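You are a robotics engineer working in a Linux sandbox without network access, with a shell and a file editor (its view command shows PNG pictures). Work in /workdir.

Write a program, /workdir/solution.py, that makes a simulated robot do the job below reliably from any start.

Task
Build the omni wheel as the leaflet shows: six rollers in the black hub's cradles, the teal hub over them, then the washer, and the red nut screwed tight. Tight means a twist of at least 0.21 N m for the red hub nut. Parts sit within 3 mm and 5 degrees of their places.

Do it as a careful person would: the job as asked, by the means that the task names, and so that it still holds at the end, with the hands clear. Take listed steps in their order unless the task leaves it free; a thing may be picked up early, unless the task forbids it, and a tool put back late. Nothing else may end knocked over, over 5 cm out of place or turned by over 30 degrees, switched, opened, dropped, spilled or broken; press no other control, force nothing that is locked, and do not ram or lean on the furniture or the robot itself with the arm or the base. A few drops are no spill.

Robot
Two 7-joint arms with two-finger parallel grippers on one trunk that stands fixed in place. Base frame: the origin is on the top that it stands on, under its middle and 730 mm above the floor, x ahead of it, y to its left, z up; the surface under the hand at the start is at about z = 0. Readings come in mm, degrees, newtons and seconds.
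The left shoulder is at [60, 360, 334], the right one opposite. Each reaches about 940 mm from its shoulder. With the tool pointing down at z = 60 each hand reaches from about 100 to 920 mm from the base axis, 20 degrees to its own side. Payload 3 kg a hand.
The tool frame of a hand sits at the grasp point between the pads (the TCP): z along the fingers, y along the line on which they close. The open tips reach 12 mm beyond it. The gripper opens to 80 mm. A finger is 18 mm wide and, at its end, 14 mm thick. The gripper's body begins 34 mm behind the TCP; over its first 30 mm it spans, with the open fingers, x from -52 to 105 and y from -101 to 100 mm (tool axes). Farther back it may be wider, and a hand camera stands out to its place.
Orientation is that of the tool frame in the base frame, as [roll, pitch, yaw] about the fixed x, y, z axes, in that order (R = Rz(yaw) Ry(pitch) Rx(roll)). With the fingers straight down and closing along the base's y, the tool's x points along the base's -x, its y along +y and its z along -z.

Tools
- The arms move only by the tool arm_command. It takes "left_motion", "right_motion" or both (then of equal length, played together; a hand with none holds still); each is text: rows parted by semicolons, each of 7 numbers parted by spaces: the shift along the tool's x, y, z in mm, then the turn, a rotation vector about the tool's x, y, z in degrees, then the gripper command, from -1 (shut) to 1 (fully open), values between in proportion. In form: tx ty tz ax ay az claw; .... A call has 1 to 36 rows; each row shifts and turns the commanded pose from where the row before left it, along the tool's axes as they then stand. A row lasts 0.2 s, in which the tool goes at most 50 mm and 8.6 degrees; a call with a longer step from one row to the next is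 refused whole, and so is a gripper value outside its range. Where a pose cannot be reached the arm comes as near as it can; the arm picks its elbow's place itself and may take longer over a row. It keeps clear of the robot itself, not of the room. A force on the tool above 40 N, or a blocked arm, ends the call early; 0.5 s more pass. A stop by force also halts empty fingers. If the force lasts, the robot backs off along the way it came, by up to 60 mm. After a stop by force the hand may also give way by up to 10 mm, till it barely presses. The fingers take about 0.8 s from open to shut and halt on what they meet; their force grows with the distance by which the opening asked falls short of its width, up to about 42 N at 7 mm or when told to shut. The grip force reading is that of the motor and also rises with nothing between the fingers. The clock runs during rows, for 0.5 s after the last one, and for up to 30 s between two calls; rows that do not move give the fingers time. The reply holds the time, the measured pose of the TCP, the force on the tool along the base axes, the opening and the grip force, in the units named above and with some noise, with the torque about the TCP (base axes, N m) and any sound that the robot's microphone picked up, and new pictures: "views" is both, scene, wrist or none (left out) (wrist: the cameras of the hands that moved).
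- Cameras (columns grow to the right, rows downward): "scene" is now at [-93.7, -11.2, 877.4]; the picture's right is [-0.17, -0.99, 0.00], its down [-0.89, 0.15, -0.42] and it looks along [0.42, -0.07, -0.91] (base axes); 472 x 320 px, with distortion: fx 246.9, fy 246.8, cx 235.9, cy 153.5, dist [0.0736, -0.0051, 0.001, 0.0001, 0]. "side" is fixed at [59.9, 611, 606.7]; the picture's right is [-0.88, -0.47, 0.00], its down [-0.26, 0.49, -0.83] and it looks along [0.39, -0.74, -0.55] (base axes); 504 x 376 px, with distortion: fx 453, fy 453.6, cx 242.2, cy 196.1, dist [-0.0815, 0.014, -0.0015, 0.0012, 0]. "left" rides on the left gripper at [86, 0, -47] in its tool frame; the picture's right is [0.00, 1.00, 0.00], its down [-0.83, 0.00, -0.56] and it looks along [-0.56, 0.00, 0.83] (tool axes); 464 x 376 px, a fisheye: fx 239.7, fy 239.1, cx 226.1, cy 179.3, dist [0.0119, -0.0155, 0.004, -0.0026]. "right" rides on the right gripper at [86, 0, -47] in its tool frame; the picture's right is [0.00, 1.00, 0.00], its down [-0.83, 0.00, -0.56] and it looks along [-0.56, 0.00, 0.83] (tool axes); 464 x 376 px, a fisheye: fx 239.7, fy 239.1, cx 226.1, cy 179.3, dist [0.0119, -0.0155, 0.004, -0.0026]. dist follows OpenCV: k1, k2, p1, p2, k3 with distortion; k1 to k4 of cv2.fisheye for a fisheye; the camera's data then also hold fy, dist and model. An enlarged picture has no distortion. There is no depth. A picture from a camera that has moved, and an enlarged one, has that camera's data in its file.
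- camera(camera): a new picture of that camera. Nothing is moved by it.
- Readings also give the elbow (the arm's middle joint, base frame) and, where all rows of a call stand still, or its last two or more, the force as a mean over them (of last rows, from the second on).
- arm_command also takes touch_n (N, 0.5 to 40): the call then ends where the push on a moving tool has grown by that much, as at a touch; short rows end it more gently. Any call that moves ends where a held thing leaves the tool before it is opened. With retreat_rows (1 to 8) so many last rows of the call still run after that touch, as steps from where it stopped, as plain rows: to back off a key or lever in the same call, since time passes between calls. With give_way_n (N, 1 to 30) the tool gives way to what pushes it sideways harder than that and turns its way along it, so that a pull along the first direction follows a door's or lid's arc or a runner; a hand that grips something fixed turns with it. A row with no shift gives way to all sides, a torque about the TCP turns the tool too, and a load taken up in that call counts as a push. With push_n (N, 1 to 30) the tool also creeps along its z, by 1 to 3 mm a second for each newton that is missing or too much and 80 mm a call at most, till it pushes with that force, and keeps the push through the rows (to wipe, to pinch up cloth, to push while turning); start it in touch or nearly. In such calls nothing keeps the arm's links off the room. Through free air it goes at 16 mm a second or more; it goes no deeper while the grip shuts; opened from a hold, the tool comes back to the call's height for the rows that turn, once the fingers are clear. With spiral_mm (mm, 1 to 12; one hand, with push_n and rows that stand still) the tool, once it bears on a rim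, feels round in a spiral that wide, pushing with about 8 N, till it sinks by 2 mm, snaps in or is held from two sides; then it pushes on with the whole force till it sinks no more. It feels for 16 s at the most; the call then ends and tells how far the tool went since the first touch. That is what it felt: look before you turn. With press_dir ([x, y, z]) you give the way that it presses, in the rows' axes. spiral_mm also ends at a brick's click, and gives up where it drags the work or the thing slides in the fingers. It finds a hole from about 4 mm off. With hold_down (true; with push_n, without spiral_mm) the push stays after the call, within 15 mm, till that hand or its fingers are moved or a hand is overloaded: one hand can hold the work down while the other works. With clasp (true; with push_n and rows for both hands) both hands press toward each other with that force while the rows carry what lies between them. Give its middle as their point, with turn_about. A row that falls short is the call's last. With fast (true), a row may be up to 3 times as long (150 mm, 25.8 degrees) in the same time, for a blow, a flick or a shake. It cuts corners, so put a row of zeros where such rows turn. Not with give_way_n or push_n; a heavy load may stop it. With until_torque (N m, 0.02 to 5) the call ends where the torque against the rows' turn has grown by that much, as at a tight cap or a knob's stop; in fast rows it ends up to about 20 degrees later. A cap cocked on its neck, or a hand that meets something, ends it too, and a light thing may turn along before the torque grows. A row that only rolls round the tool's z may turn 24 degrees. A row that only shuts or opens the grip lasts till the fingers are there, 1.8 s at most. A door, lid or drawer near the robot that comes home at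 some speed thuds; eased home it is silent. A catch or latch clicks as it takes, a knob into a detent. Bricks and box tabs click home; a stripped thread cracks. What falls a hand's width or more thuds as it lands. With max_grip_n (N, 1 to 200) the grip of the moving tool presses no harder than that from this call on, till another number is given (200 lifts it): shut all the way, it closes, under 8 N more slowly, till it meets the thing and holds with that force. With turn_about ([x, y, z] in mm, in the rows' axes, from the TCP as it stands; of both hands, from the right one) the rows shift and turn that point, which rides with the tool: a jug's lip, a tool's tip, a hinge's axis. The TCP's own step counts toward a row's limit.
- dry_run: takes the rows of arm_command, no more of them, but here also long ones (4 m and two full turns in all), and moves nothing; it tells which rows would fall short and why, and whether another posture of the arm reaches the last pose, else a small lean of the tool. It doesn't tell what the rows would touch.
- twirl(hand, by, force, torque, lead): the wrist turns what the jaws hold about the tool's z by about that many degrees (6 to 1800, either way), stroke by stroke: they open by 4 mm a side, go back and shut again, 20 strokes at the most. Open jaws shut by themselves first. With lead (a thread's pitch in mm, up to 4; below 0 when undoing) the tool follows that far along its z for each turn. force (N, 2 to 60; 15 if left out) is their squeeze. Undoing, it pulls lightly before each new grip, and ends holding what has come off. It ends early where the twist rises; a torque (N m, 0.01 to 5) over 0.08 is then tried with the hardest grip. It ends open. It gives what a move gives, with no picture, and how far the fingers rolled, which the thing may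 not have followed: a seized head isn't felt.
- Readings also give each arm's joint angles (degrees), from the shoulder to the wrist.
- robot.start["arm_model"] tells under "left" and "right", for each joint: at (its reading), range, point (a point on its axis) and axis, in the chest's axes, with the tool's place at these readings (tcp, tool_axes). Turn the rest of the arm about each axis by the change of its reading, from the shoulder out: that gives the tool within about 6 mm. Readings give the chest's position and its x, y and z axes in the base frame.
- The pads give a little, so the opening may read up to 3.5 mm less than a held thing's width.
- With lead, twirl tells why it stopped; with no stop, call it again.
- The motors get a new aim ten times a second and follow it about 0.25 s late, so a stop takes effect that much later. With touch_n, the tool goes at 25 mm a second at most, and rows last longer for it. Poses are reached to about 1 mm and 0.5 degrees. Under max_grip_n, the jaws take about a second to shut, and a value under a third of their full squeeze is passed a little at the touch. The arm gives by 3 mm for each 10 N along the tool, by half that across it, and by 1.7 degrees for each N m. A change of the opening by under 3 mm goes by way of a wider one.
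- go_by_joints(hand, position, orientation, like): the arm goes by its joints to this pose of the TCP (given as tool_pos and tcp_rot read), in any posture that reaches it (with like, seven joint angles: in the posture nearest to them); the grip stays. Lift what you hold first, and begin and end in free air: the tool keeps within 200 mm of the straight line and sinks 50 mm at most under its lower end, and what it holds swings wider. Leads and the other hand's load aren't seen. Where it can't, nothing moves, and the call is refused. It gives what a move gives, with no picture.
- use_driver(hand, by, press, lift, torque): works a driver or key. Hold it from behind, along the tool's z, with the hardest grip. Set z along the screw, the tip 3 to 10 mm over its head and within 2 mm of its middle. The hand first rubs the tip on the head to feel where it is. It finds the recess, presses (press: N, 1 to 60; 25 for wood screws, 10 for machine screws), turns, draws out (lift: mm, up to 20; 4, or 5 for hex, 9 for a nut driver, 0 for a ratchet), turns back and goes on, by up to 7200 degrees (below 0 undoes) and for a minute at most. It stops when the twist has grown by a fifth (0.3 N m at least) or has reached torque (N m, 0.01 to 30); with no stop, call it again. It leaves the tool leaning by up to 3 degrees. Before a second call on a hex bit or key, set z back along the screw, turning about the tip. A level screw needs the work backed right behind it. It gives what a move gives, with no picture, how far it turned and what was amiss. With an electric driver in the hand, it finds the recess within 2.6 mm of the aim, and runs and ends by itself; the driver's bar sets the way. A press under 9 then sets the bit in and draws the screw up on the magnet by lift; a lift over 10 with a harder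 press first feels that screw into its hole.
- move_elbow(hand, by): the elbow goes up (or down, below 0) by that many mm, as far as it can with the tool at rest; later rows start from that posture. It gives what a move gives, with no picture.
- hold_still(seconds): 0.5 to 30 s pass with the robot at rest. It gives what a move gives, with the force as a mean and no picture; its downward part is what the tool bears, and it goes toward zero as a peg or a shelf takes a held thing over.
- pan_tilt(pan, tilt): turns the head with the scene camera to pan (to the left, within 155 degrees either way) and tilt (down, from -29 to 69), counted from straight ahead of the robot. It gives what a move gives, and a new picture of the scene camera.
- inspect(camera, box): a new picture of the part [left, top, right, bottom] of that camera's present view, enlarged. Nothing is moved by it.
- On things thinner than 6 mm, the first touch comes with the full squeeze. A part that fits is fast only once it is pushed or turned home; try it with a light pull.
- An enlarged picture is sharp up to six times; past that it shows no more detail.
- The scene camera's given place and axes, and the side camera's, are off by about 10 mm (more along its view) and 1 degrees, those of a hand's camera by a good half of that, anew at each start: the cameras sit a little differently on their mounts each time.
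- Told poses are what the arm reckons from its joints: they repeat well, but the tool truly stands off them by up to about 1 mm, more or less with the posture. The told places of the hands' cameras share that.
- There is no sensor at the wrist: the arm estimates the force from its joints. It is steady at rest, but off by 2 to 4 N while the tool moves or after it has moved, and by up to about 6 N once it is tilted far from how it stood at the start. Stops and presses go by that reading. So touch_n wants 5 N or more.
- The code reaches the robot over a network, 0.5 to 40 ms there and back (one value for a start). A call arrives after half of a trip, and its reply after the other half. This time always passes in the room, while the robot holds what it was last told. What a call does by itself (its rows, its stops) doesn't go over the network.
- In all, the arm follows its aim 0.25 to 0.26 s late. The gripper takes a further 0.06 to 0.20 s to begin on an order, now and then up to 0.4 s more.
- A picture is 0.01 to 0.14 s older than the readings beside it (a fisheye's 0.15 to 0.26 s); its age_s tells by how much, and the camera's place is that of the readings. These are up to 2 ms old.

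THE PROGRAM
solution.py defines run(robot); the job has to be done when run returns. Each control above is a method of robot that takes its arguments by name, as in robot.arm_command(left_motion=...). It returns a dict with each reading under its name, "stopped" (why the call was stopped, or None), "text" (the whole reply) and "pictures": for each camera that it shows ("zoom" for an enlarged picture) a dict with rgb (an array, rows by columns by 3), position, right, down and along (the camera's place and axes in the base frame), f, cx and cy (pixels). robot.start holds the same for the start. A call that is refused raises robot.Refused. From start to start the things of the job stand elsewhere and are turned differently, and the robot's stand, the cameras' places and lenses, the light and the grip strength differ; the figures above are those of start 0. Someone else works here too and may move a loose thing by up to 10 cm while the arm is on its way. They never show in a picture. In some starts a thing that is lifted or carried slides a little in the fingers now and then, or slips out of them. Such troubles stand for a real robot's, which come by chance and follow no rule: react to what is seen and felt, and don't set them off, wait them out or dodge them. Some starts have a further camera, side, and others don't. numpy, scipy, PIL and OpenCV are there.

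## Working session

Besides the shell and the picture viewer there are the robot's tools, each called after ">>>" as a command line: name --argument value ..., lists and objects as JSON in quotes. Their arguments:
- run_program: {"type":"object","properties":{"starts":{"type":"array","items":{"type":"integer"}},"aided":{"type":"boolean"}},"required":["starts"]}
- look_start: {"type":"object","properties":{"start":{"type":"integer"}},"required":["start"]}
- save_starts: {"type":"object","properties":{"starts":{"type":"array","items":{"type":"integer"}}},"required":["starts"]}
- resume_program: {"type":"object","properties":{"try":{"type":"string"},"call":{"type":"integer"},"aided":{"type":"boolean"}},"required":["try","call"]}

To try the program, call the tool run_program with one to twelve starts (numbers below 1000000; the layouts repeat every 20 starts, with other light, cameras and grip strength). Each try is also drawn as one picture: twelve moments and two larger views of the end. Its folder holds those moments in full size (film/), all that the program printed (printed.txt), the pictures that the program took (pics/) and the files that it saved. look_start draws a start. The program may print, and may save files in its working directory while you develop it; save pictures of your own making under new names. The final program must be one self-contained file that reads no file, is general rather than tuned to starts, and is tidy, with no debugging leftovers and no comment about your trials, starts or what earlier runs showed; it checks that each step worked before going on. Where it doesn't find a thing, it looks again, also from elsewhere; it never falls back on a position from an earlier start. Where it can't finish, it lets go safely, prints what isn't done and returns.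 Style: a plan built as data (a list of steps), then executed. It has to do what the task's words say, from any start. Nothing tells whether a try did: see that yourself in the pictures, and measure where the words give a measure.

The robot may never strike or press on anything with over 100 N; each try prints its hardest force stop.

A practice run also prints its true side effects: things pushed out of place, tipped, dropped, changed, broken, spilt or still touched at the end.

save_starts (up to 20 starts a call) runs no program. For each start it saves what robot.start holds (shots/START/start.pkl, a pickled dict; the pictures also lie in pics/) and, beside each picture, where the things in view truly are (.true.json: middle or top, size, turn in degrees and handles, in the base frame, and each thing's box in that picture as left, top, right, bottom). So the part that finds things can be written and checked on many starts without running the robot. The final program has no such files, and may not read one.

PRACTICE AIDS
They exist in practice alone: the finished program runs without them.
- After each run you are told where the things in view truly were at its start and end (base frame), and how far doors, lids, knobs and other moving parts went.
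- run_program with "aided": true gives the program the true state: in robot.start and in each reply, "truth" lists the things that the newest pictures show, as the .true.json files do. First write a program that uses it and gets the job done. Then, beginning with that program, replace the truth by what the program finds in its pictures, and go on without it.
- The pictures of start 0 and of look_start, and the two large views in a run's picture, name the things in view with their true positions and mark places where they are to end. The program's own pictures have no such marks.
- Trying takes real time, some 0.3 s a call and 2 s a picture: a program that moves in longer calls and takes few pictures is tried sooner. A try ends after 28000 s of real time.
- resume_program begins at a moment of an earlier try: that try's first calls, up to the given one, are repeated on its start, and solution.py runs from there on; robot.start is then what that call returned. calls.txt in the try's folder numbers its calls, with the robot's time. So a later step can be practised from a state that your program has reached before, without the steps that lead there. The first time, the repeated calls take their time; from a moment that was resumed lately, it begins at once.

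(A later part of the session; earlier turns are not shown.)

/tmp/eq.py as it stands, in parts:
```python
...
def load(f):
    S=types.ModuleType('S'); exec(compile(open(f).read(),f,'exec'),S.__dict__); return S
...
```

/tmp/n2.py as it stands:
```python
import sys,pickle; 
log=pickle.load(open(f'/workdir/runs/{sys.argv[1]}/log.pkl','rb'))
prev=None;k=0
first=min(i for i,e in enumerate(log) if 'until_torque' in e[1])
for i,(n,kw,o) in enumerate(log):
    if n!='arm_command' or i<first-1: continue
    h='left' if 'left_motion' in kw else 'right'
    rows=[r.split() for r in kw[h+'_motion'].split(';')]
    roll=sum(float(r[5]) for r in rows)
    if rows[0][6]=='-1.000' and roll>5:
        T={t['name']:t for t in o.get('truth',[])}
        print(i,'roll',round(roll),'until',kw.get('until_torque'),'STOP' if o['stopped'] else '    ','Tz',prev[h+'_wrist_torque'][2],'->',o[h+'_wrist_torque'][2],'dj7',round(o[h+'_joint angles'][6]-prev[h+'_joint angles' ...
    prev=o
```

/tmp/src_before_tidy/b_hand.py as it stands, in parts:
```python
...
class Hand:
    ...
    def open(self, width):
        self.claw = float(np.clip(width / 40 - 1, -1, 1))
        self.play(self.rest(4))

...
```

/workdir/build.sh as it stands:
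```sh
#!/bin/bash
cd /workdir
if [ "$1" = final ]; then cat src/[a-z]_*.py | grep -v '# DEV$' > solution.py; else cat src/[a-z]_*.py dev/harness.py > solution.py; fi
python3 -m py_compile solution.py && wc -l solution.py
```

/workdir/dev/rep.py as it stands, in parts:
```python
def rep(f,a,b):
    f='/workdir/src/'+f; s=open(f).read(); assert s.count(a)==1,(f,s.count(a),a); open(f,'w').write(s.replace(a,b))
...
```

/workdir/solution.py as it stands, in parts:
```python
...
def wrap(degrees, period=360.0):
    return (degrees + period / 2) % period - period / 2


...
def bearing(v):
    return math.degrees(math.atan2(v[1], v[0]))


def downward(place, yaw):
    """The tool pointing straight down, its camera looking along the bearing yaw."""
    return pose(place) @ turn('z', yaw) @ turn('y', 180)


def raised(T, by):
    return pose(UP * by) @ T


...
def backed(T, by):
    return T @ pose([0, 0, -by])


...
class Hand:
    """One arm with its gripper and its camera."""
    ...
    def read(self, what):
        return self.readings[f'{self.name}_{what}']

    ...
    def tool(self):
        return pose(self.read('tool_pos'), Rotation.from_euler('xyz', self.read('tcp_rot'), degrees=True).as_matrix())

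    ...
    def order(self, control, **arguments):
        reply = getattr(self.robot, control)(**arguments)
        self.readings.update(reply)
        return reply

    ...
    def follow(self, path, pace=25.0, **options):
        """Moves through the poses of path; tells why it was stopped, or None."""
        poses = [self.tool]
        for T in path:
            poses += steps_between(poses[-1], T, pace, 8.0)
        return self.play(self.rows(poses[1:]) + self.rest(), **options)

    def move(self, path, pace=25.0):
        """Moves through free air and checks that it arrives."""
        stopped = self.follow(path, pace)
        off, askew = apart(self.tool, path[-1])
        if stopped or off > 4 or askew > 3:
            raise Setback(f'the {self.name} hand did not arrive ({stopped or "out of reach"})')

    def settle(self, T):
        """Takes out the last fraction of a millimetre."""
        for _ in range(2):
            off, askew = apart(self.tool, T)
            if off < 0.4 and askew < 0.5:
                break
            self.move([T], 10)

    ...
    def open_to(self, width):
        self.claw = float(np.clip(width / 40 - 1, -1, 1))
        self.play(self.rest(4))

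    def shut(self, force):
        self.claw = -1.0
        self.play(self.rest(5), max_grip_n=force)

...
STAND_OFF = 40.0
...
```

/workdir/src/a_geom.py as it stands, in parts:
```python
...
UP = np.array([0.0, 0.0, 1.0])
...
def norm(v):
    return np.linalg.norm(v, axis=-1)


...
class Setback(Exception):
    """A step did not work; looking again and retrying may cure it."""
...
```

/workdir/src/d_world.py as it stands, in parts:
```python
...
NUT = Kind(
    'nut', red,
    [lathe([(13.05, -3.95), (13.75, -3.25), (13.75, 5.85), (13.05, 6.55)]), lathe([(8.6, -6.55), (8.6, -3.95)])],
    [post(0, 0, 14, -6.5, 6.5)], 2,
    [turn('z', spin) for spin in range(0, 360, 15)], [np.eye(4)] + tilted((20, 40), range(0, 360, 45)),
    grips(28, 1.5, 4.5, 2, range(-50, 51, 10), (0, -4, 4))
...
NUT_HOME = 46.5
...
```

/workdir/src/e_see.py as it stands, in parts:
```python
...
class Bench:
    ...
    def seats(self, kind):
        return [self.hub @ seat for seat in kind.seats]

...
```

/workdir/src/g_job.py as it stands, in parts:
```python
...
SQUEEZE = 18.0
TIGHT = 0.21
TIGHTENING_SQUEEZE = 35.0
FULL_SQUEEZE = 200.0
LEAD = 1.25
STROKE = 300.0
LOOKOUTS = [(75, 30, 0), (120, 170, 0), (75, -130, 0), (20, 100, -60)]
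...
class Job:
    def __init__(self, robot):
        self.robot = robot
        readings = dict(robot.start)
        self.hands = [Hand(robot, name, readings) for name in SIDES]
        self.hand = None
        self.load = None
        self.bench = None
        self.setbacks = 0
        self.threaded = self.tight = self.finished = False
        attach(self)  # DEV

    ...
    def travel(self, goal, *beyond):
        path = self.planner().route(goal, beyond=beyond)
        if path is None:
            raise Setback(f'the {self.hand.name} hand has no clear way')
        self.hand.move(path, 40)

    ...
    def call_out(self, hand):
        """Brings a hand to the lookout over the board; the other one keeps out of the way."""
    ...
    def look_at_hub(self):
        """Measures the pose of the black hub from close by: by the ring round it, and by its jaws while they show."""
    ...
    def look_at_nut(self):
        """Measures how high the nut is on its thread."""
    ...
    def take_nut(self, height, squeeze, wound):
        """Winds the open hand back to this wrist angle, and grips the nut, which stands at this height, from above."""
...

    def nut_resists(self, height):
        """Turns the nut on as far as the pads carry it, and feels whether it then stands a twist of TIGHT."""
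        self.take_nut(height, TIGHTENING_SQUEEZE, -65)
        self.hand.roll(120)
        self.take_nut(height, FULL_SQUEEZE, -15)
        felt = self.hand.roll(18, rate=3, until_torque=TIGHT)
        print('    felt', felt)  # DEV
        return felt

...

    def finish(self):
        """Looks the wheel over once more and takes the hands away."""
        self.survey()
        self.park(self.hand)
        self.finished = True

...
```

View /workdir/runs/052_start2005/pics/520_zoom.png

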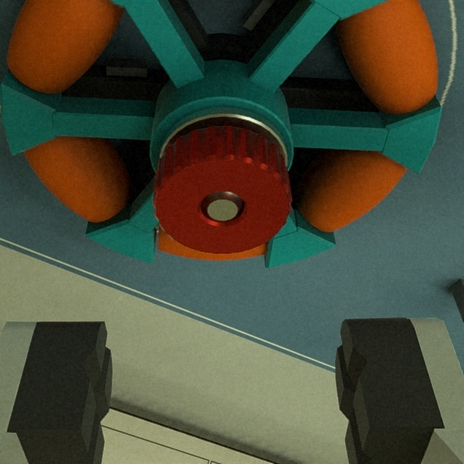

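```bash
cd /workdir; for r in 034 035; do echo == $r; awk '/^def run\(robot\)/{n++} {a[NR]=$0; if($0 ~ /near/ && $0 ~ /print/) k=NR} END{for(i=k-22;i<=k+32;i++) print a[i]}' runs/${r}_start99/solution.py; done; python3 /tmp/n2.py 035_start99 | tail -30
```

```text
== 034
            except s.Refused as e:
                s.log.append((name, kw, {'refused': str(e)})); print('   REFUSED', name, e); raise
            s.log.append((name, dict(kw, note=s.note, state=_state()), o))
            if 'truth' in o: s.truth = o['truth']
            if o.get('stopped') and 'torque grew' not in o['stopped']: print('   [%d] %s stopped: %s' % (len(s.log) - 1, name, o['stopped'].split('; the commanded')[0].replace('the force on the tool changed by as much as was asked', 'touch')))
            if name in ('twirl',) or any('sound' in k or 'hear' in k for k in o):
                print('   [%d] %s:' % (len(s.log) - 1, name), ' | '.join(l for l in o['text'].split('\n') if not l.startswith(('left_', 'right_', 'chest', 'head', 'left j', 'right j'))))
            return o
        return call
def nut():
    T = {t['name']: t for t in (TAP.truth or [])}
    return T['red hub nut']['yaw'] - T['black lower hub']['yaw'] - 90
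def run(robot):
    job = Job(robot); h = job.hand; hub = job.bench.hub
    def roll(by, lead, rate=24, **k):
        n = max(1, math.ceil(abs(by) / rate))
        return h.play([[0, 0, lead * by / 360 / n, 0, 0, by / n, h.claw]] * n + h.rest(), **k)
    def shut(f=200): h.claw = -1; h.play(h.rest(5), max_grip_n=f)
    def past(): return round(wrap(-113 - nut()))
    def back():
        h.open(37); shut(); roll(-past() - 12, 0, 8); h.open(37)
        roll(wrap(bearing(h.tool[:3, 0]) + 150), 0)
    h.open(37); shut(); roll(46, 1.25, 8); print('near', past())
    for t in (0.3, 0.35, 0.4, 0.45, 0.5, 0.6):
        back(); shut(); p0 = past()
        st = roll(100, 0, 3, until_torque=t)
        print('until', t, 'from', p0, 'to', past(), bool(st))
    for f in (30, 35, 200):
        back(); shut(f); g = h.read('grasp_force'); p0 = past()
        out = []
        for _ in range(6):
            roll(30, 0, 3); out.append(past())
        print('grip', f, g, 'from', p0, 'to', out, 'opening', h.opening)
    out = []
    h.open(37); roll(-150, 0)
    for _ in range(16):
        h.open(37); shut(); roll(8, 0, 2.5); out.append(past())
    print(out)
    h.open(37)

_run = run
def run(robot):
    t = _Tap(robot); globals()['TAP'] = t
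    try:
        _run(t)
    except Exception:
        traceback.print_exc(file=__import__('sys').stdout)
    finally:
        for n, kw, o in t.log:
            for p in o.get('pictures', {}).values():
                if 'rgb' in p and not isinstance(p['rgb'], bytes):
                    p['rgb'] = cv2.imencode('.png', p['rgb'])[1].tobytes()
        pickle.dump(_FITS, open('fits.pkl', 'wb'))
        pickle.dump(t.log, open('log.pkl', 'wb'))
np.set_printoptions(suppress=True, precision=2, linewidth=170)
== 035
            except s.Refused as e:
                s.log.append((name, kw, {'refused': str(e)})); print('   REFUSED', name, e); raise
            s.log.append((name, dict(kw, note=s.note, state=_state()), o))
            if 'truth' in o: s.truth = o['truth']
            if o.get('stopped') and 'torque grew' not in o['stopped']: print('   [%d] %s stopped: %s' % (len(s.log) - 1, name, o['stopped'].split('; the commanded')[0].replace('the force on the tool changed by as much as was asked', 'touch')))
            if name in ('twirl',) or any('sound' in k or 'hear' in k for k in o):
                print('   [%d] %s:' % (len(s.log) - 1, name), ' | '.join(l for l in o['text'].split('\n') if not l.startswith(('left_', 'right_', 'chest', 'head', 'left j', 'right j'))))
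            return o
        return call
def nut():
    T = {t['name']: t for t in (TAP.truth or [])}
    return T['red hub nut']['yaw'] - T['black lower hub']['yaw'] - 90
def run(robot):
    job = Job(robot); h = job.hand; hub = job.bench.hub
    def roll(by, lead, rate=24, **k):
        n = max(1, math.ceil(abs(by) / rate))
        return h.play([[0, 0, lead * by / 360 / n, 0, 0, by / n, h.claw]] * n + h.rest(), **k)
    def shut(f=200): h.claw = -1; h.play(h.rest(5), max_grip_n=f)
    def past(): return round(wrap(-113 - nut()))
    def back():
        h.open(37); shut(); roll(-past() - 12, 0, 8); h.open(37)
        roll(wrap(bearing(h.tool[:3, 0]) + 150), 0)
    h.open(37); shut(); roll(46, 1.25, 8); print('near', past())
    def hold(t): h.order('hold_still', seconds=t)
    out = []
    for _ in range(11):
        roll(5, 0, 2.5); out.append(past()); hold(1); hold(1); h.open(37); hold(1); hold(1); h.claw = -1; h.play(h.rest(4), max_grip_n=200)
    print('steps', out, h.read('grasp_force'))
    for f in (12, 21, 200):
        h.open(37); shut(f); g = h.read('grasp_force'); p0 = past()
        roll(30, 0, 3)
        print('grip', f, g, 'from', p0, 'to', past(), 'opening', h.opening)
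    for f in (12, 21, 30, 200):
        h.open(37); shut(f); g = h.read('grasp_force'); p0 = past()
        roll(-25, 0, 3)
        print('undo', f, g, 'from', p0, 'to', past(), 'opening', h.opening)
    h.open(37)

_run = run
def run(robot):
    t = _Tap(robot); globals()['TAP'] = t
    try:
        _run(t)
    except Exception:
        traceback.print_exc(file=__import__('sys').stdout)
    finally:
        for n, kw, o in t.log:
            for p in o.get('pictures', {}).values():
                if 'rgb' in p and not isinstance(p['rgb'], bytes):
                    p['rgb'] = cv2.imencode('.png', p['rgb'])[1].tobytes()
        pickle.dump(_FITS, open('fits.pkl', 'wb'))
        pickle.dump(t.log, open('log.pkl', 'wb'))
np.set_printoptions(suppress=True, precision=2, linewidth=170)
_NAMES = {'roller': 'orange roller', 'teal hub': 'teal upper hub', 'washer': 'steel hub washer', 'nut': 'red hub nut'}
def _true(kind, T):Traceback (most recent call last):
  File "/tmp/n2.py", line 4, in <module>
    first=min(i for i,e in enumerate(log) if 'until_torque' in e[1])
ValueError: min() iterable argument is empty
```

```bash
cd /workdir; cat > /tmp/n5.py <<'EOF'
import sys,pickle,glob,numpy as np
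for f in sorted(glob.glob('/workdir/runs/0[34]*/log.pkl')):
    try: log=pickle.load(open(f,'rb'))
    except Exception: continue
    prev=None; tot=0; last=None; first=None; full=0; trace=[]
    for i,(n,kw,o) in enumerate(log):
        if n!='arm_command' or 'refused' in o: continue
        h='left' if 'left_motion' in kw else 'right'
        rows=[r.split() for r in kw[h+'_motion'].split(';')]
        roll=round(sum(float(r[5]) for r in rows)); lat=sum(abs(float(r[0]))+abs(float(r[1])) for r in rows)
        def rel(o):
            T={t['name']:t for t in o.get('truth',[])}
            if 'red hub nut' in T and 'black lower hub' in T: return T['red hub nut']['yaw']-T['black lower hub']['yaw'], T.get('steel hub washer',{}).get('yaw',np.nan)-T['black lower hub']['yaw']
        if rows[0][6]=='-1.000' and lat==0 and roll>10 and rel(o) and rel(prev):
            if last is None: last=first=rel(prev)[0]
            d=(last-rel(o)[0]+30)%360-30
            tot+=d; last=rel(o)[0]; full=max(full,o[h+'_grasp_force']); w=rel(o)[1]
            if tot>2150: trace.append((roll, round(tot-2160), round((o[h+'_tcp_rot'][2]-last))%60))
        prev=o
    if 2100<tot<2400: print(f.split('/')[3],h[0],'full %.0f'%full,'first %.0f (%.0f) last %.0f (%.0f) total %.0f washer %.0f'%(first,first%60,last,last%60,tot,w), trace[:3])
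EOF
python3 /tmp/n5.py
```

```text
030_start99 l full 44 first -23 (37) last -47 (13) total 2184 washer 1 [(300, 24, 10)]
036_start1013 l full 30 first 237 (57) last 214 (34) total 2183 washer 3 [(300, 14, 58), (130, 13, 30), (75, 22, 43)]
036_start1016 l full 27 first 268 (28) last 196 (16) total 2232 washer 29 [(300, 40, 36), (130, 48, 25), (75, 69, 8)]
037_start1020 l full 30 first 89 (29) last 4 (4) total 2245 washer 13 [(300, 62, 31), (120, 81, 51), (18, 82, 53)]
039_start1022 r full 25 first 169 (49) last 142 (22) total 2187 washer 30 [(300, -6, 13), (300, 3, 57), (120, 24, 56)]
039_start1027 r full 29 first -36 (24) last 239 (59) total 2245 washer -1 [(300, 39, 21), (120, 81, 53), (18, 82, 52)]
039_start1029 r full 28 first 123 (3) last 97 (37) total 2186 washer 162 [(300, -9, 37), (300, 1, 5), (120, 24, 59)]
039_start1032 r full 31 first -86 (34) last 251 (11) total 2183 washer 2 [(300, 13, 21), (120, 20, 4), (18, 21, 54)]
039_start1035 l full 32 first 105 (45) last 73 (13) total 2192 washer 0 [(300, 17, 11), (120, 31, 0), (18, 30, 51)]
039_start1038 r full 24 first 61 (1) last 36 (36) total 2185 washer 0 [(300, 14, 6), (120, 18, 31), (18, 18, 16)]
040_start1021 l full 32 first 52 (52) last 24 (24) total 2188 washer 0 [(300, 17, 52), (120, 26, 41), (18, 26, 31)]
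040_start1024 r full 31 first 77 (17) last -8 (52) total 2245 washer -2 [(300, 57, 41), (120, 80, 12), (18, 80, 5)]
040_start1030 l full 22 first 188 (8) last 165 (45) total 2183 washer 16 [(300, 17, 6), (120, 20, 6), (18, 21, 58)]
040_start1033 l full 24 first 242 (2) last 216 (36) total 2186 washer -3 [(300, 18, 33), (120, 22, 10), (18, 23, 8)]
040_start1034 r full 28 first -89 (31) last 190 (10) total 2241 washer -1 [(300, 27, 22), (120, 77, 55), (18, 78, 39)]
040_start1036 l full 32 first 263 (23) last 176 (56) total 2247 washer -1 [(300, 56, 36), (120, 81, 8), (18, 82, 53)]
040_start1039 r full 24 first 114 (54) last 91 (31) total 2183 washer 0 [(300, -2, 59), (120, 19, 42), (18, 19, 32)]
040_start1043 l full 28 first 191 (11) last 159 (39) total 2192 washer -1 [(300, 15, 11), (120, 18, 58), (18, 19, 51)]
042_start1049 r full 30 first 73 (13) last 45 (45) total 2188 washer 113 [(300, 14, 7), (120, 22, 40), (18, 22, 37)]
044_start1046 r full 38 first 113 (53) last 83 (23) total 2190 washer 0 [(300, 3, 17), (120, 28, 46), (18, 28, 35)]
045_start1057 r full 33 first 235 (55) last 208 (28) total 2187 washer 1 [(300, -4, 8), (120, 23, 45), (18, 23, 38)]
046_start1040 l full 38 first 115 (55) last 84 (24) total 2191 washer 16 [(300, 18, 3), (120, 30, 31), (18, 30, 34)]
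047_start1060 l full 42 first 105 (45) last 73 (13) total 2192 washer 0 [(300, 20, 8), (120, 30, 42), (18, 30, 40)]
047_start1065 r full 43 first 214 (34) last 125 (5) total 2249 washer 246 [(300, 27, 25), (120, 84, 58), (18, 84, 53)]
047_start1066 r full 21 first 129 (9) last 105 (45) total 2184 washer 4 [(300, 16, 59), (120, 21, 29), (18, 22, 24)]
047_start1068 r full 33 first 238 (58) last 212 (32) total 2186 washer 1 [(300, 15, 4), (120, 25, 40), (18, 25, 34)]
047_start1071 l full 23 first 178 (58) last 156 (36) total 2182 washer 1 [(300, 4, 43), (120, 19, 30), (18, 19, 17)]
047_start1077 r full 39 first 226 (46) last 193 (13) total 2193 washer 1 [(120, 29, 59), (18, 29, 53), (120, 31, 54)]
048_start1065 r full 43 first 208 (28) last 121 (1) total 2247 washer -42 [(300, 61, 28), (120, 85, 54), (18, 85, 53)]
```

```bash
cd /workdir; cat > dev/exp_nut.py <<'EOF'


def run(robot):
    np.set_printoptions(suppress=True, precision=2, linewidth=170)
    if 'right' not in robot.start['pictures']:
        robot.start['pictures']['right'] = robot.camera(camera='right')['pictures']['right']
    R = dict(robot.start)
    h = Hand(robot, 'right', R)
    h.order('inspect', camera='right', box=[100, 100, 360, 360])
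    def truth():
        T = {t['name']: t for t in R.get('truth', [])}
        n, b, w, t = (T.get(k, {}) for k in ('red hub nut', 'black lower hub', 'steel hub washer', 'teal upper hub'))
        return 'z %.1f op %.1f Tz %.2f Fz %.1f nut %s washer %s' % (h.tool[2, 3], h.opening, h.read('wrist_torque')[2], h.read('ft_force')[2], n.get('yaw') - b.get('yaw'), w.get('yaw') - b.get('yaw'))
    centre = h.tool[:3, 3].copy()
    def take(z, squeeze, wound):
        h.open_to(37); h.roll(wound - h.wrist)
        h.settle(downward([centre[0], centre[1], z], bearing(-h.tool[:3, 0])))
        h.shut(squeeze)
    z0 = 55.5
    h.move([downward([centre[0], centre[1], z0], bearing(-h.tool[:3, 0]))], 8)
    take(52, 200, -90); print('take', truth())
    h.roll(180, rate=12); print('fwd', truth())
    for z in (55.5, 54, 52.5, 51):
        for t in (0.2, 0.3, 0.4, 0.5):
            take(z, 200, -20); w = h.wrist
            s = h.roll(30, rate=3, until_torque=t)
            print(z, t, s, 'rolled %.0f' % (h.wrist - w), truth())
            if not s: break
    h.open_to(37)
    h.move([backed(h.tool, STAND_OFF)], 8)
    h.open_to(60)
    h.order('inspect', camera='right', box=[90, 220, 190, 320])
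EOF
cat src/[a-z]_*.py | grep -v '# DEV$' > solution.py; cat dev/exp_nut.py >> solution.py; python3 -m py_compile solution.py
```

```text
(no output)
```

>>> resume_program --try "049_start2005" --call 416 --aided true

```text
start 2005: the program ran to its end; ended at 744 s after 50 calls; force stops 0; side effects: none; picture: runs/053_start2005/film.png
truly, at the start (base frame, mm): orange roller middle [413.0, 10.0, 18.0], turned 173.0 degrees; orange roller middle [197.0, 138.0, 10.0], turned 146.0 degrees; orange roller middle [431.0, 79.0, 13.0], turned 176.0 degrees; orange roller middle [256.0, 372.0, 10.0], turned -134.0 degrees; orange roller middle [244.0, 213.0, 18.0], turned 56.0 degrees; orange roller middle [238.0, 83.0, 18.0], turned -171.0 degrees; teal upper hub middle [272.0, -133.0, 19.0], turned 91.0 degrees; steel hub washer middle [368.0, -215.0, 19.0], turned -90.0 degrees; red hub nut middle [451.0, -164.0, 7.0], turned 116.0 degrees; leaflet middle [590.0, 33.0, 133.0], turned -92.0 degrees; orange club t-shirt middle [586.0, -400.0, 39.0], its own corners (two of the hem, then the upper outer ends) [[667.0, -404.0, 6.0], [591.0, -422.0, 5.0], [570.0, -301.0, 5.0], [647.0, -473.0, 7.0]], the middle of its top edge [494.0, -347.0, 6.0], 17% lying open; gray shirt tote middle [595.0, -390.0, 43.0], turned 90.0 degrees; black lower hub middle [328.0, 30.0, 31.0], turned -90.0 degrees; omni wheel kit board middle [320.0, 30.0, 12.0], turned -90.0 degrees
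truly, at the end (base frame, mm): orange roller middle [327.0, -12.0, 19.0], turned 179.0 degrees; orange roller middle [328.0, 72.0, 19.0], turned 179.0 degrees; orange roller middle [364.0, 8.0, 19.0], turned 59.0 degrees; orange roller middle [291.0, 9.0, 19.0], turned -61.0 degrees; orange roller middle [292.0, 51.0, 19.0], turned 59.0 degrees; orange roller middle [364.0, 50.0, 19.0], turned 119.0 degrees; teal upper hub middle [328.0, 30.0, 29.0], turned 89.0 degrees; steel hub washer middle [328.0, 30.0, 38.0], turned -90.0 degrees; red hub nut middle [328.0, 30.0, 46.0], turned -89.0 degrees; black lower hub middle [328.0, 30.0, 31.0], turned -91.0 degrees; omni wheel kit board middle [320.0, 30.0, 12.0], turned -90.0 degrees; leaflet middle [590.0, 33.0, 133.0], turned -92.0 degrees
take z 51.9 op 27.2 Tz -0.34 Fz 0.8 nut 64.0 washer 1.0
fwd z 52.1 op 26.8 Tz 0.01 Fz 3.1 nut 2.0 washer 1.0
55.5 0.2 True rolled 19 z 56.0 op 26.4 Tz -0.35 Fz -0.4 nut 2.0 washer 0.0
55.5 0.3 False rolled 28 z 55.8 op 26.4 Tz 0.16 Fz 1.0 nut 2.0 washer 0.0
54 0.2 True rolled 24 z 54.0 op 26.4 Tz -0.33 Fz -1.0 nut 2.0 washer 0.0
54 0.3 False rolled 28 z 54.2 op 26.4 Tz -0.01 Fz -0.8 nut 2.0 washer 0.0
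52.5 0.2 True rolled 1 z 53.3 op 26.8 Tz -0.24 Fz -1.5 nut 3.0 washer 1.0
52.5 0.3 False rolled 28 z 52.5 op 26.8 Tz 0.11 Fz -0.3 nut 2.0 washer 0.0
51 0.2 False rolled 29 z 50.9 op 27.2 Tz 0.02 Fz -0.6 nut 2.0 washer 0.0
```

```bash
cd /workdir; cat > dev/exp_nut.py <<'EOF'


def run(robot):
    np.set_printoptions(suppress=True, precision=2, linewidth=170)
    if 'right' not in robot.start['pictures']:
        robot.start['pictures']['right'] = robot.camera(camera='right')['pictures']['right']
    R = dict(robot.start)
    h = Hand(robot, 'right', R)
    h.order('inspect', camera='right', box=[100, 100, 360, 360])
    def things():
        return {t['name']: t for t in R.get('truth', [])}
    def rel():
        T = things(); return T['red hub nut']['yaw'] - T['black lower hub']['yaw']
    def truth():
        return 'z %.1f grip %.0f Tz %.2f Fz %.1f nut %s %s' % (h.tool[2, 3], h.read('grasp_force'), h.read('wrist_torque')[2], h.read('ft_force')[2], rel(), things()['red hub nut']['foot_top_z'])
    centre = h.tool[:3, 3].copy()
    def take(z, squeeze, wound):
        h.open_to(37); h.roll(wound - h.wrist)
        h.settle(downward([centre[0], centre[1], z], bearing(-h.tool[:3, 0])))
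        h.shut(squeeze)
    h.move([downward([centre[0], centre[1], 55], bearing(-h.tool[:3, 0]))], 8)
    for k in range(8):
        take(53 + k * 1.04, 200, 150); h.roll(-300, sink=-1.04)
    print('undone', truth())
    h.follow([raised(h.tool, 8)], 3); print('lifted', truth())
    h.roll((rel() - 50) % 60); print('turned', truth())
    h.follow([raised(h.tool, -10)], 2, touch_n=6); h.open_to(37); print('down', truth())
    first = rel()
    def past(): return round(wrap(first - rel()))
    for k in range(7):
        take(62 - k * 1.04, 24, -150); h.roll(300, sink=1.04)
    print('run down', past(), truth())
    for g in (21, 200):
        for z in (56, 54.5, 53, 51.5):
            take(z, g, -60); p = past()
            h.roll(80 - min(p, 0), rate=16); a = past(); t = truth()
            h.roll(60, rate=16)
            print(g, z, 'from', p, 'to', a, past(), t)
            if z == 53:
                for thr in (0.21, 0.3, 0.4):
                    take(z, g, -20); w = h.wrist
                    s = h.roll(24, rate=3, until_torque=thr)
                    print('    until', thr, s, 'rolled %.0f' % (h.wrist - w), past())
                    if not s: break
            for _ in range(3):
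                take(52, 200, 40); h.roll(-past() - 12, rate=8)
                if past() < 0: break
    h.open_to(37)
    h.move([backed(h.tool, STAND_OFF)], 8)
EOF
cat src/[a-z]_*.py | grep -v '# DEV$' > solution.py; cat dev/exp_nut.py >> solution.py; python3 -m py_compile solution.py; grep -n "def wrap" src/*.py
```

```text
src/a_geom.py:63:def wrap(degrees, period=360.0):
```

>>> resume_program --try "049_start2005" --call 416 --aided true

```text
start 2005: the program ran to its end; ended at 1055 s after 216 calls; force stops 0; side effects: none; picture: runs/054_start2005/film.png
truly, at the start (base frame, mm): orange roller middle [413.0, 10.0, 18.0], turned 173.0 degrees; orange roller middle [197.0, 138.0, 10.0], turned 146.0 degrees; orange roller middle [431.0, 79.0, 13.0], turned 176.0 degrees; orange roller middle [256.0, 372.0, 10.0], turned -134.0 degrees; orange roller middle [244.0, 213.0, 18.0], turned 56.0 degrees; orange roller middle [238.0, 83.0, 18.0], turned -171.0 degrees; teal upper hub middle [272.0, -133.0, 19.0], turned 91.0 degrees; steel hub washer middle [368.0, -215.0, 19.0], turned -90.0 degrees; red hub nut middle [451.0, -164.0, 7.0], turned 116.0 degrees; leaflet middle [590.0, 33.0, 133.0], turned -92.0 degrees; orange club t-shirt middle [586.0, -400.0, 39.0], its own corners (two of the hem, then the upper outer ends) [[667.0, -404.0, 6.0], [591.0, -422.0, 5.0], [570.0, -301.0, 5.0], [647.0, -473.0, 7.0]], the middle of its top edge [494.0, -347.0, 6.0], 17% lying open; gray shirt tote middle [595.0, -390.0, 43.0], turned 90.0 degrees; black lower hub middle [328.0, 30.0, 31.0], turned -90.0 degrees; omni wheel kit board middle [320.0, 30.0, 12.0], turned -90.0 degrees
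truly, at the end (base frame, mm): orange roller middle [328.0, -13.0, 19.0], turned 179.0 degrees; orange roller middle [328.0, 71.0, 19.0], turned -180.0 degrees; orange roller middle [364.0, 8.0, 19.0], turned 59.0 degrees; orange roller middle [292.0, 8.0, 19.0], turned -60.0 degrees; orange roller middle [291.0, 50.0, 19.0], turned 60.0 degrees; orange roller middle [364.0, 50.0, 19.0], turned 120.0 degrees; teal upper hub middle [328.0, 29.0, 30.0], turned 90.0 degrees; steel hub washer middle [328.0, 29.0, 39.0], turned -89.0 degrees; red hub nut middle [328.0, 29.0, 46.0], turned 151.0 degrees; black lower hub middle [328.0, 29.0, 31.0], turned -90.0 degrees; omni wheel kit board middle [320.0, 30.0, 12.0], turned -90.0 degrees; leaflet middle [590.0, 33.0, 133.0], turned -92.0 degrees
undone z 61.0 grip 39 Tz -0.19 Fz 0.2 nut -72.0 [47.0, 61.0]
lifted z 69.6 grip 39 Tz -0.24 Fz -0.8 nut -72.0 [56.0, 69.0]
turned z 70.1 grip 39 Tz -0.36 Fz -0.5 nut 230.0 [56.0, 70.0]
down z 61.1 grip 0 Tz -0.34 Fz 0.0 nut 230.0 [47.0, 60.0]
run down -63 z 54.5 grip 22 Tz -0.32 Fz 0.6 nut -67.0 [40.0, 53.0]
21 56 from -62 to 15 16 z 55.9 grip 19 Tz -0.18 Fz -0.1 nut 215.0 [40.0, 53.0]
21 54.5 from -9 to 16 18 z 54.9 grip 19 Tz -0.29 Fz -0.5 nut 214.0 [40.0, 53.0]
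21 53 from -5 to 15 18 z 53.5 grip 19 Tz -0.25 Fz 0.3 nut 215.0 [40.0, 53.0]
    until 0.21 False rolled 23 19
21 51.5 from -11 to 10 24 z 51.7 grip 18 Tz -0.35 Fz 1.8 nut 220.0 [40.0, 53.0]
200 56 from -9 to 29 30 z 56.4 grip 39 Tz -0.08 Fz 0.2 nut 201.0 [40.0, 53.0]
200 54.5 from -9 to 29 30 z 54.1 grip 39 Tz -0.29 Fz -0.4 nut 201.0 [40.0, 53.0]
200 53 from -10 to 29 30 z 53.4 grip 38 Tz -0.13 Fz -1.4 nut 201.0 [40.0, 53.0]
    until 0.21 True rolled 6 31
    until 0.3 False rolled 23 31
200 51.5 from -12 to 47 49 z 51.4 grip 39 Tz -0.11 Fz 0.3 nut 183.0 [40.0, 53.0]
```

```bash
cd /workdir; cat dev/rep.py; python3 - <<'EOF'
import sys; sys.path.insert(0,'dev')
from rep import *
rep('g_job.py','''TIGHTENING_SQUEEZE = 35.0
FULL_SQUEEZE = 200.0
''','''FULL_SQUEEZE = 200.0
PAD_DEPTH = 4.5
''')
rep('g_job.py','''        self.setbacks = 0
        self.threaded''','''        self.setbacks = self.resisted = 0
        self.threaded''')
s=open('src/g_job.py').read()
a=s.index('    def nut_resists'); b=s.index('    def finish')
s=s[:a]+'''    def wring_nut(self, height):
        """Turns the nut on as far as the pads carry it: first with their ends, then with their middles."""
        for depth, squeeze in ((0, 35), (PAD_DEPTH, 30)):
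            self.take_nut(height - depth, squeeze, -60)
            self.hand.roll(110)

    def nut_resists(self, height):
        """Wrings the nut, and feels whether it then stands a twist of TIGHT."""
        self.wring_nut(height)
        self.take_nut(height, FULL_SQUEEZE, -15)
        felt = self.hand.roll(24, rate=3, until_torque=TIGHT)
        print('    felt', felt)  # DEV
        self.resisted += felt
        return felt

    def tighten(self):
        """Runs the nut down its thread until it has resisted three times, and ends on turns in which the pads slip."""
        bench = self.bench
        hand = max(self.hands, key=lambda h: norm(bench.hub[:2, 3] - h.arm.points[1][:2]))
        if hand is not self.hand or not hand.calibrated or self.setbacks:
            self.call_out(hand)
        hand.open_to(37)
        self.travel(downward(bench.seats(NUT)[0][:3, 3] + UP * STAND_OFF, bearing(-hand.tool[:3, 0])))
        self.look_at_hub()
        height = float(np.clip(self.look_at_nut(), NUT_HOME, NUT.seats[0][2, 3]))
        hand.move([downward(bench.hub[:3, 3] + UP * (height + 25), bearing(-hand.tool[:3, 0]))], 10)
        self.threaded, resists = True, False
        for _ in range(14):
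            sink = min(LEAD * STROKE / 360, height - NUT_HOME)
            self.take_nut(height, SQUEEZE + 6, -STROKE / 2)
            height -= sink
            felt = hand.roll(STROKE, sink=sink, until_torque=0.18) or sink == 0
            while felt and not resists:
                felt = self.nut_resists(height)
                resists = felt and self.resisted >= 3
            if resists:
                self.wring_nut(height)
                break
        hand.open_to(37)
        hand.move([backed(hand.tool, STAND_OFF)], 8)
        if self.look_at_nut() > NUT_HOME + 2:
            raise Setback('the nut has not come down to the washer')
        if not resists:
            raise Setback(f'the nut does not resist a twist of {TIGHT} N m')
        self.tight = True

'''+s[b:]
open('src/g_job.py','w').write(s)
EOF
./build.sh; python3 - <<'EOF'
import pickle
log=pickle.load(open('/workdir/runs/047_start1066/log.pkl','rb'))
first=min(i for i,e in enumerate(log) if 'until_torque' in e[1])
for i in range(first-22,first+1): print(i,log[i][0],log[i][2].get('clock'),log[i][2].get('right_tool_pos'),log[i][2].get('right_opening'), log[i][1]['state']['hand'])
print(len(log))
EOF
wc -l runs/047_start1066/calls.txt
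```

```text
def rep(f,a,b):
    f='/workdir/src/'+f; s=open(f).read(); assert s.count(a)==1,(f,s.count(a),a); open(f,'w').write(s.replace(a,b))
def between(f,a,b,new):
    f='/workdir/src/'+f; s=open(f).read(); i=s.index(a); j=s.index(b,i) if b else len(s); open(f,'w').write(s[:i]+new+s[j:])
2109 solution.py
314 arm_command 480.0 [400.3, -359.6, 520.0] 24.6 left
315 arm_command 482.9 [400.3, -359.7, 520.0] 24.6 left
316 arm_command 484.4 [400.3, -359.6, 520.0] 24.6 left
317 arm_command 486.4 [400.3, -359.6, 520.0] 24.6 left
318 inspect None None None left
319 dry_run None None None left
320 arm_command 490.2 [400.3, -359.6, 520.0] 24.6 left
321 go_by_joints 493.6 [400.3, -359.6, 520.0] 24.6 left
322 arm_command 494.6 [400.3, -359.6, 520.0] 24.6 left
323 go_by_joints 498.4 [403.8, 50.1, 349.7] 24.6 right
324 arm_command 499.4 [403.8, 50.1, 350.0] 24.6 right
325 arm_command 500.9 [403.7, 50.2, 349.8] 36.5 right
326 dry_run None None None right
327 arm_command 504.7 [328.3, 80.8, 94.7] 36.5 right
328 inspect None None None right
329 inspect None None None right
330 arm_command 506.3 [327.3, 80.1, 78.8] 36.5 right
331 arm_command 507.7 [327.3, 80.1, 78.9] 36.5 right
332 arm_command 510.8 [327.4, 80.5, 78.9] 36.5 right
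333 arm_command 512.2 [327.9, 80.5, 63.1] 36.5 right
334 arm_command 513.3 [327.9, 80.5, 63.1] 36.5 right
335 arm_command 515.1 [327.9, 80.5, 63.1] 26.8 right
336 arm_command 518.6 [327.7, 80.4, 62.3] 26.8 right
426
425 runs/047_start1066/calls.txt
```

```bash
cd /workdir; echo 047_start1066 > dev/resume.txt; sed -n 323,325p runs/047_start1066/calls.txt
```

```text
323 498.4 s go_by_joints
324 499.4 s arm_command
325 500.9 s arm_command
```

>>> resume_program --try "047_start1066" --call 324 --aided true

```text
start 1066: the program ran to its end; ended at 718 s after 128 calls; force stops 0; side effects: none; picture: runs/055_start1066/film.png
truly, at the start (base frame, mm): orange roller middle [451.0, -41.0, 10.0], turned -35.0 degrees; orange roller middle [440.0, 113.0, 10.0], turned 144.0 degrees; orange roller middle [375.0, 189.0, 18.0], turned -37.0 degrees; orange roller middle [444.0, 356.0, 10.0], turned 52.0 degrees; orange roller middle [440.0, 171.0, 10.0], turned -146.0 degrees; orange roller middle [223.0, 14.0, 18.0], turned 54.0 degrees; teal upper hub middle [192.0, -100.0, 13.0], turned 103.0 degrees; steel hub washer middle [368.0, -165.0, 19.0], turned -90.0 degrees; red hub nut middle [453.0, 50.0, 7.0], turned 46.0 degrees; orange club t-shirt middle [586.0, -350.0, 39.0], its own corners (two of the hem, then the upper outer ends) [[667.0, -355.0, 6.0], [591.0, -373.0, 5.0], [570.0, -252.0, 5.0], [647.0, -423.0, 7.0]], the middle of its top edge [494.0, -297.0, 6.0], 17% lying open; leaflet middle [601.0, 127.0, 133.0], turned -92.0 degrees; gray shirt tote middle [595.0, -340.0, 43.0], turned 90.0 degrees; black lower hub middle [328.0, 80.0, 31.0], turned -90.0 degrees; omni wheel kit board middle [320.0, 80.0, 12.0], turned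 -90.0 degrees
truly, at the end (base frame, mm): orange roller middle [364.0, 100.0, 19.0], turned -60.0 degrees; orange roller middle [292.0, 59.0, 19.0], turned 119.0 degrees; orange roller middle [328.0, 121.0, 19.0], turned -1.0 degrees; orange roller middle [292.0, 101.0, 19.0], turned 60.0 degrees; orange roller middle [328.0, 38.0, 19.0], turned 179.0 degrees; orange roller middle [364.0, 58.0, 19.0], turned 60.0 degrees; teal upper hub middle [328.0, 80.0, 29.0], turned 90.0 degrees; steel hub washer middle [328.0, 80.0, 38.0], turned -87.0 degrees; red hub nut middle [328.0, 80.0, 46.0], turned 1.0 degrees
lowered 0 picks 0 cpu 2 {'restored 047_start1066 324 499.4 499.4': 1, 'The wheel is built and its nut is tight.': 1}
```

```bash
cd /workdir; python3 - <<'EOF'
import pickle
log=pickle.load(open('/workdir/runs/055_start1066/log.pkl','rb'))
prev=None; last=None; tot=0
for i,(n,kw,o) in enumerate(log):
    if n!='arm_command': continue
    h='left' if 'left_motion' in kw else 'right'
    rows=[r.split() for r in kw[h+'_motion'].split(';')]
    roll=round(sum(float(r[5]) for r in rows)); lat=sum(abs(float(r[0]))+abs(float(r[1])) for r in rows)
    def rel(o):
        T={t['name']:t for t in o.get('truth',[])}
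        return T['red hub nut']['yaw']-T['black lower hub']['yaw']
    if rows[0][6]=='-1.000' and lat==0 and roll>10:
        if last is None: last=rel(prev)
        tot+=(last-rel(o)+30)%360-30; last=rel(o)
        print(i,roll,'S' if o['stopped'] else ' ',tot-2160,'z',o[h+'_tool_pos'][2],'grip',o[h+'_grasp_force'],'op',o[h+'_opening'],'F',o[h+'_ft_force'],'Tz',prev[h+'_wrist_torque'][2],o[h+'_wrist_torque'][2])
    prev=o
EOF
```

```text
12 300   -1862.0 z 62.3 grip 20.8 op 26.8 F [-1.9, 0.5, 0.9] Tz 0.12 -0.07
16 300   -1562.0 z 61.1 grip 20.6 op 27.1 F [-1.4, 0.4, -0.4] Tz -0.09 0.05
20 300   -1263.0 z 59.7 grip 21.3 op 27.1 F [-2.1, 0.9, 0.8] Tz -0.01 -0.05
25 300   -962.0 z 59.1 grip 21.4 op 27.1 F [-2.6, 0.0, 0.5] Tz -0.07 -0.12
31 300   -662.0 z 57.1 grip 20.6 op 27.1 F [-2.9, 0.8, 1.9] Tz -0.07 -0.09
37 300   -362.0 z 56.3 grip 20.9 op 27.1 F [0.2, 0.4, 1.1] Tz -0.04 -0.09
43 300   -62.0 z 55.6 grip 21.4 op 27.3 F [0.3, 0.2, 1.2] Tz -0.03 -0.08
49 300 S 18.0 z 55.4 grip 21.1 op 26.8 F [-0.1, 1.1, 2.1] Tz 0.04 -0.06
55 110   21.0 z 54.6 grip 21.0 op 27.3 F [-1.8, -1.4, 0.0] Tz -0.06 -0.01
61 110   30.0 z 50.9 grip 21.0 op 27.5 F [0.4, 2.9, 1.0] Tz -0.01 -0.06
67 24 S 31.0 z 55.5 grip 20.7 op 27.1 F [-1.7, -0.2, 0.8] Tz -0.04 -0.03
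73 110   31.0 z 54.9 grip 21.2 op 27.3 F [-0.9, -0.6, 0.0] Tz -0.08 -0.01
79 110   34.0 z 51.7 grip 20.8 op 27.5 F [1.2, 2.6, 0.0] Tz -0.01 -0.15
85 24 S 34.0 z 55.4 grip 21.4 op 27.1 F [-2.4, 0.1, 0.5] Tz 0.02 -0.1
91 110   34.0 z 55.3 grip 21.2 op 27.3 F [-0.9, 1.0, 1.4] Tz 0.04 0.28
97 110   36.0 z 51.4 grip 20.5 op 27.5 F [-0.8, 3.8, 1.2] Tz -0.01 0.09
103 24 S 37.0 z 55.6 grip 20.8 op 27.1 F [-1.7, -0.3, 0.5] Tz -0.08 -0.15
109 110   36.0 z 55.2 grip 20.3 op 27.1 F [-0.2, 0.8, -0.2] Tz 0.02 0.05
115 110   37.0 z 52.2 grip 21.3 op 27.5 F [1.8, 1.5, 2.5] Tz -0.03 0.21
```

```bash
cd /workdir; echo none > dev/resume.txt; ./build.sh final; cp solution.py dev/final_v2.py; md5sum solution.py; awk 'length>120' solution.py | wc -l; grep -n -i -E "DEV|TIGHTENING|tell\(|compare\(|print\(" solution.py; python3 -m pyflakes solution.py 2>/dev/null | head; head -24 solution.py
```

```text
1969 solution.py
3f369a152ca85b0d44eb09b46625b83d  solution.py
0
615:    belief(T) gives further misses, in standard deviations; reaches are the search widths in mm."""
1952:            print('The wheel is built and its nut is tight.')
1962:            print(f'{step.what}: {trouble}')
1969:    print('Not done:', '; '.join(step.what for step in plan[plan.index(step):-1]) or step.what)
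"""Builds the omni wheel: six rollers into the black hub, the teal hub, the washer, and the red nut screwed tight.

The steps are listed in plan_for. Each hand's camera is calibrated on the white ring round the black hub. The parts
are found by fitting their shapes to enlarged pictures: on the table, in the fingers, and again in their seats.
Lengths are in mm, angles in degrees and forces in N; a pose is a 4 x 4 matrix, in the base frame unless said.
"""
import contextlib
import functools
import itertools
import math
from collections import Counter, namedtuple

import cv2
import numpy as np
from scipy.ndimage import map_coordinates
from scipy.optimize import least_squares, minimize
from scipy.spatial.transform import Rotation

UP = np.array([0.0, 0.0, 1.0])
BOARD_TOP = 8.0
RING_RADIUS = 60.0


# ---------------------------------------------------------------- poses
```

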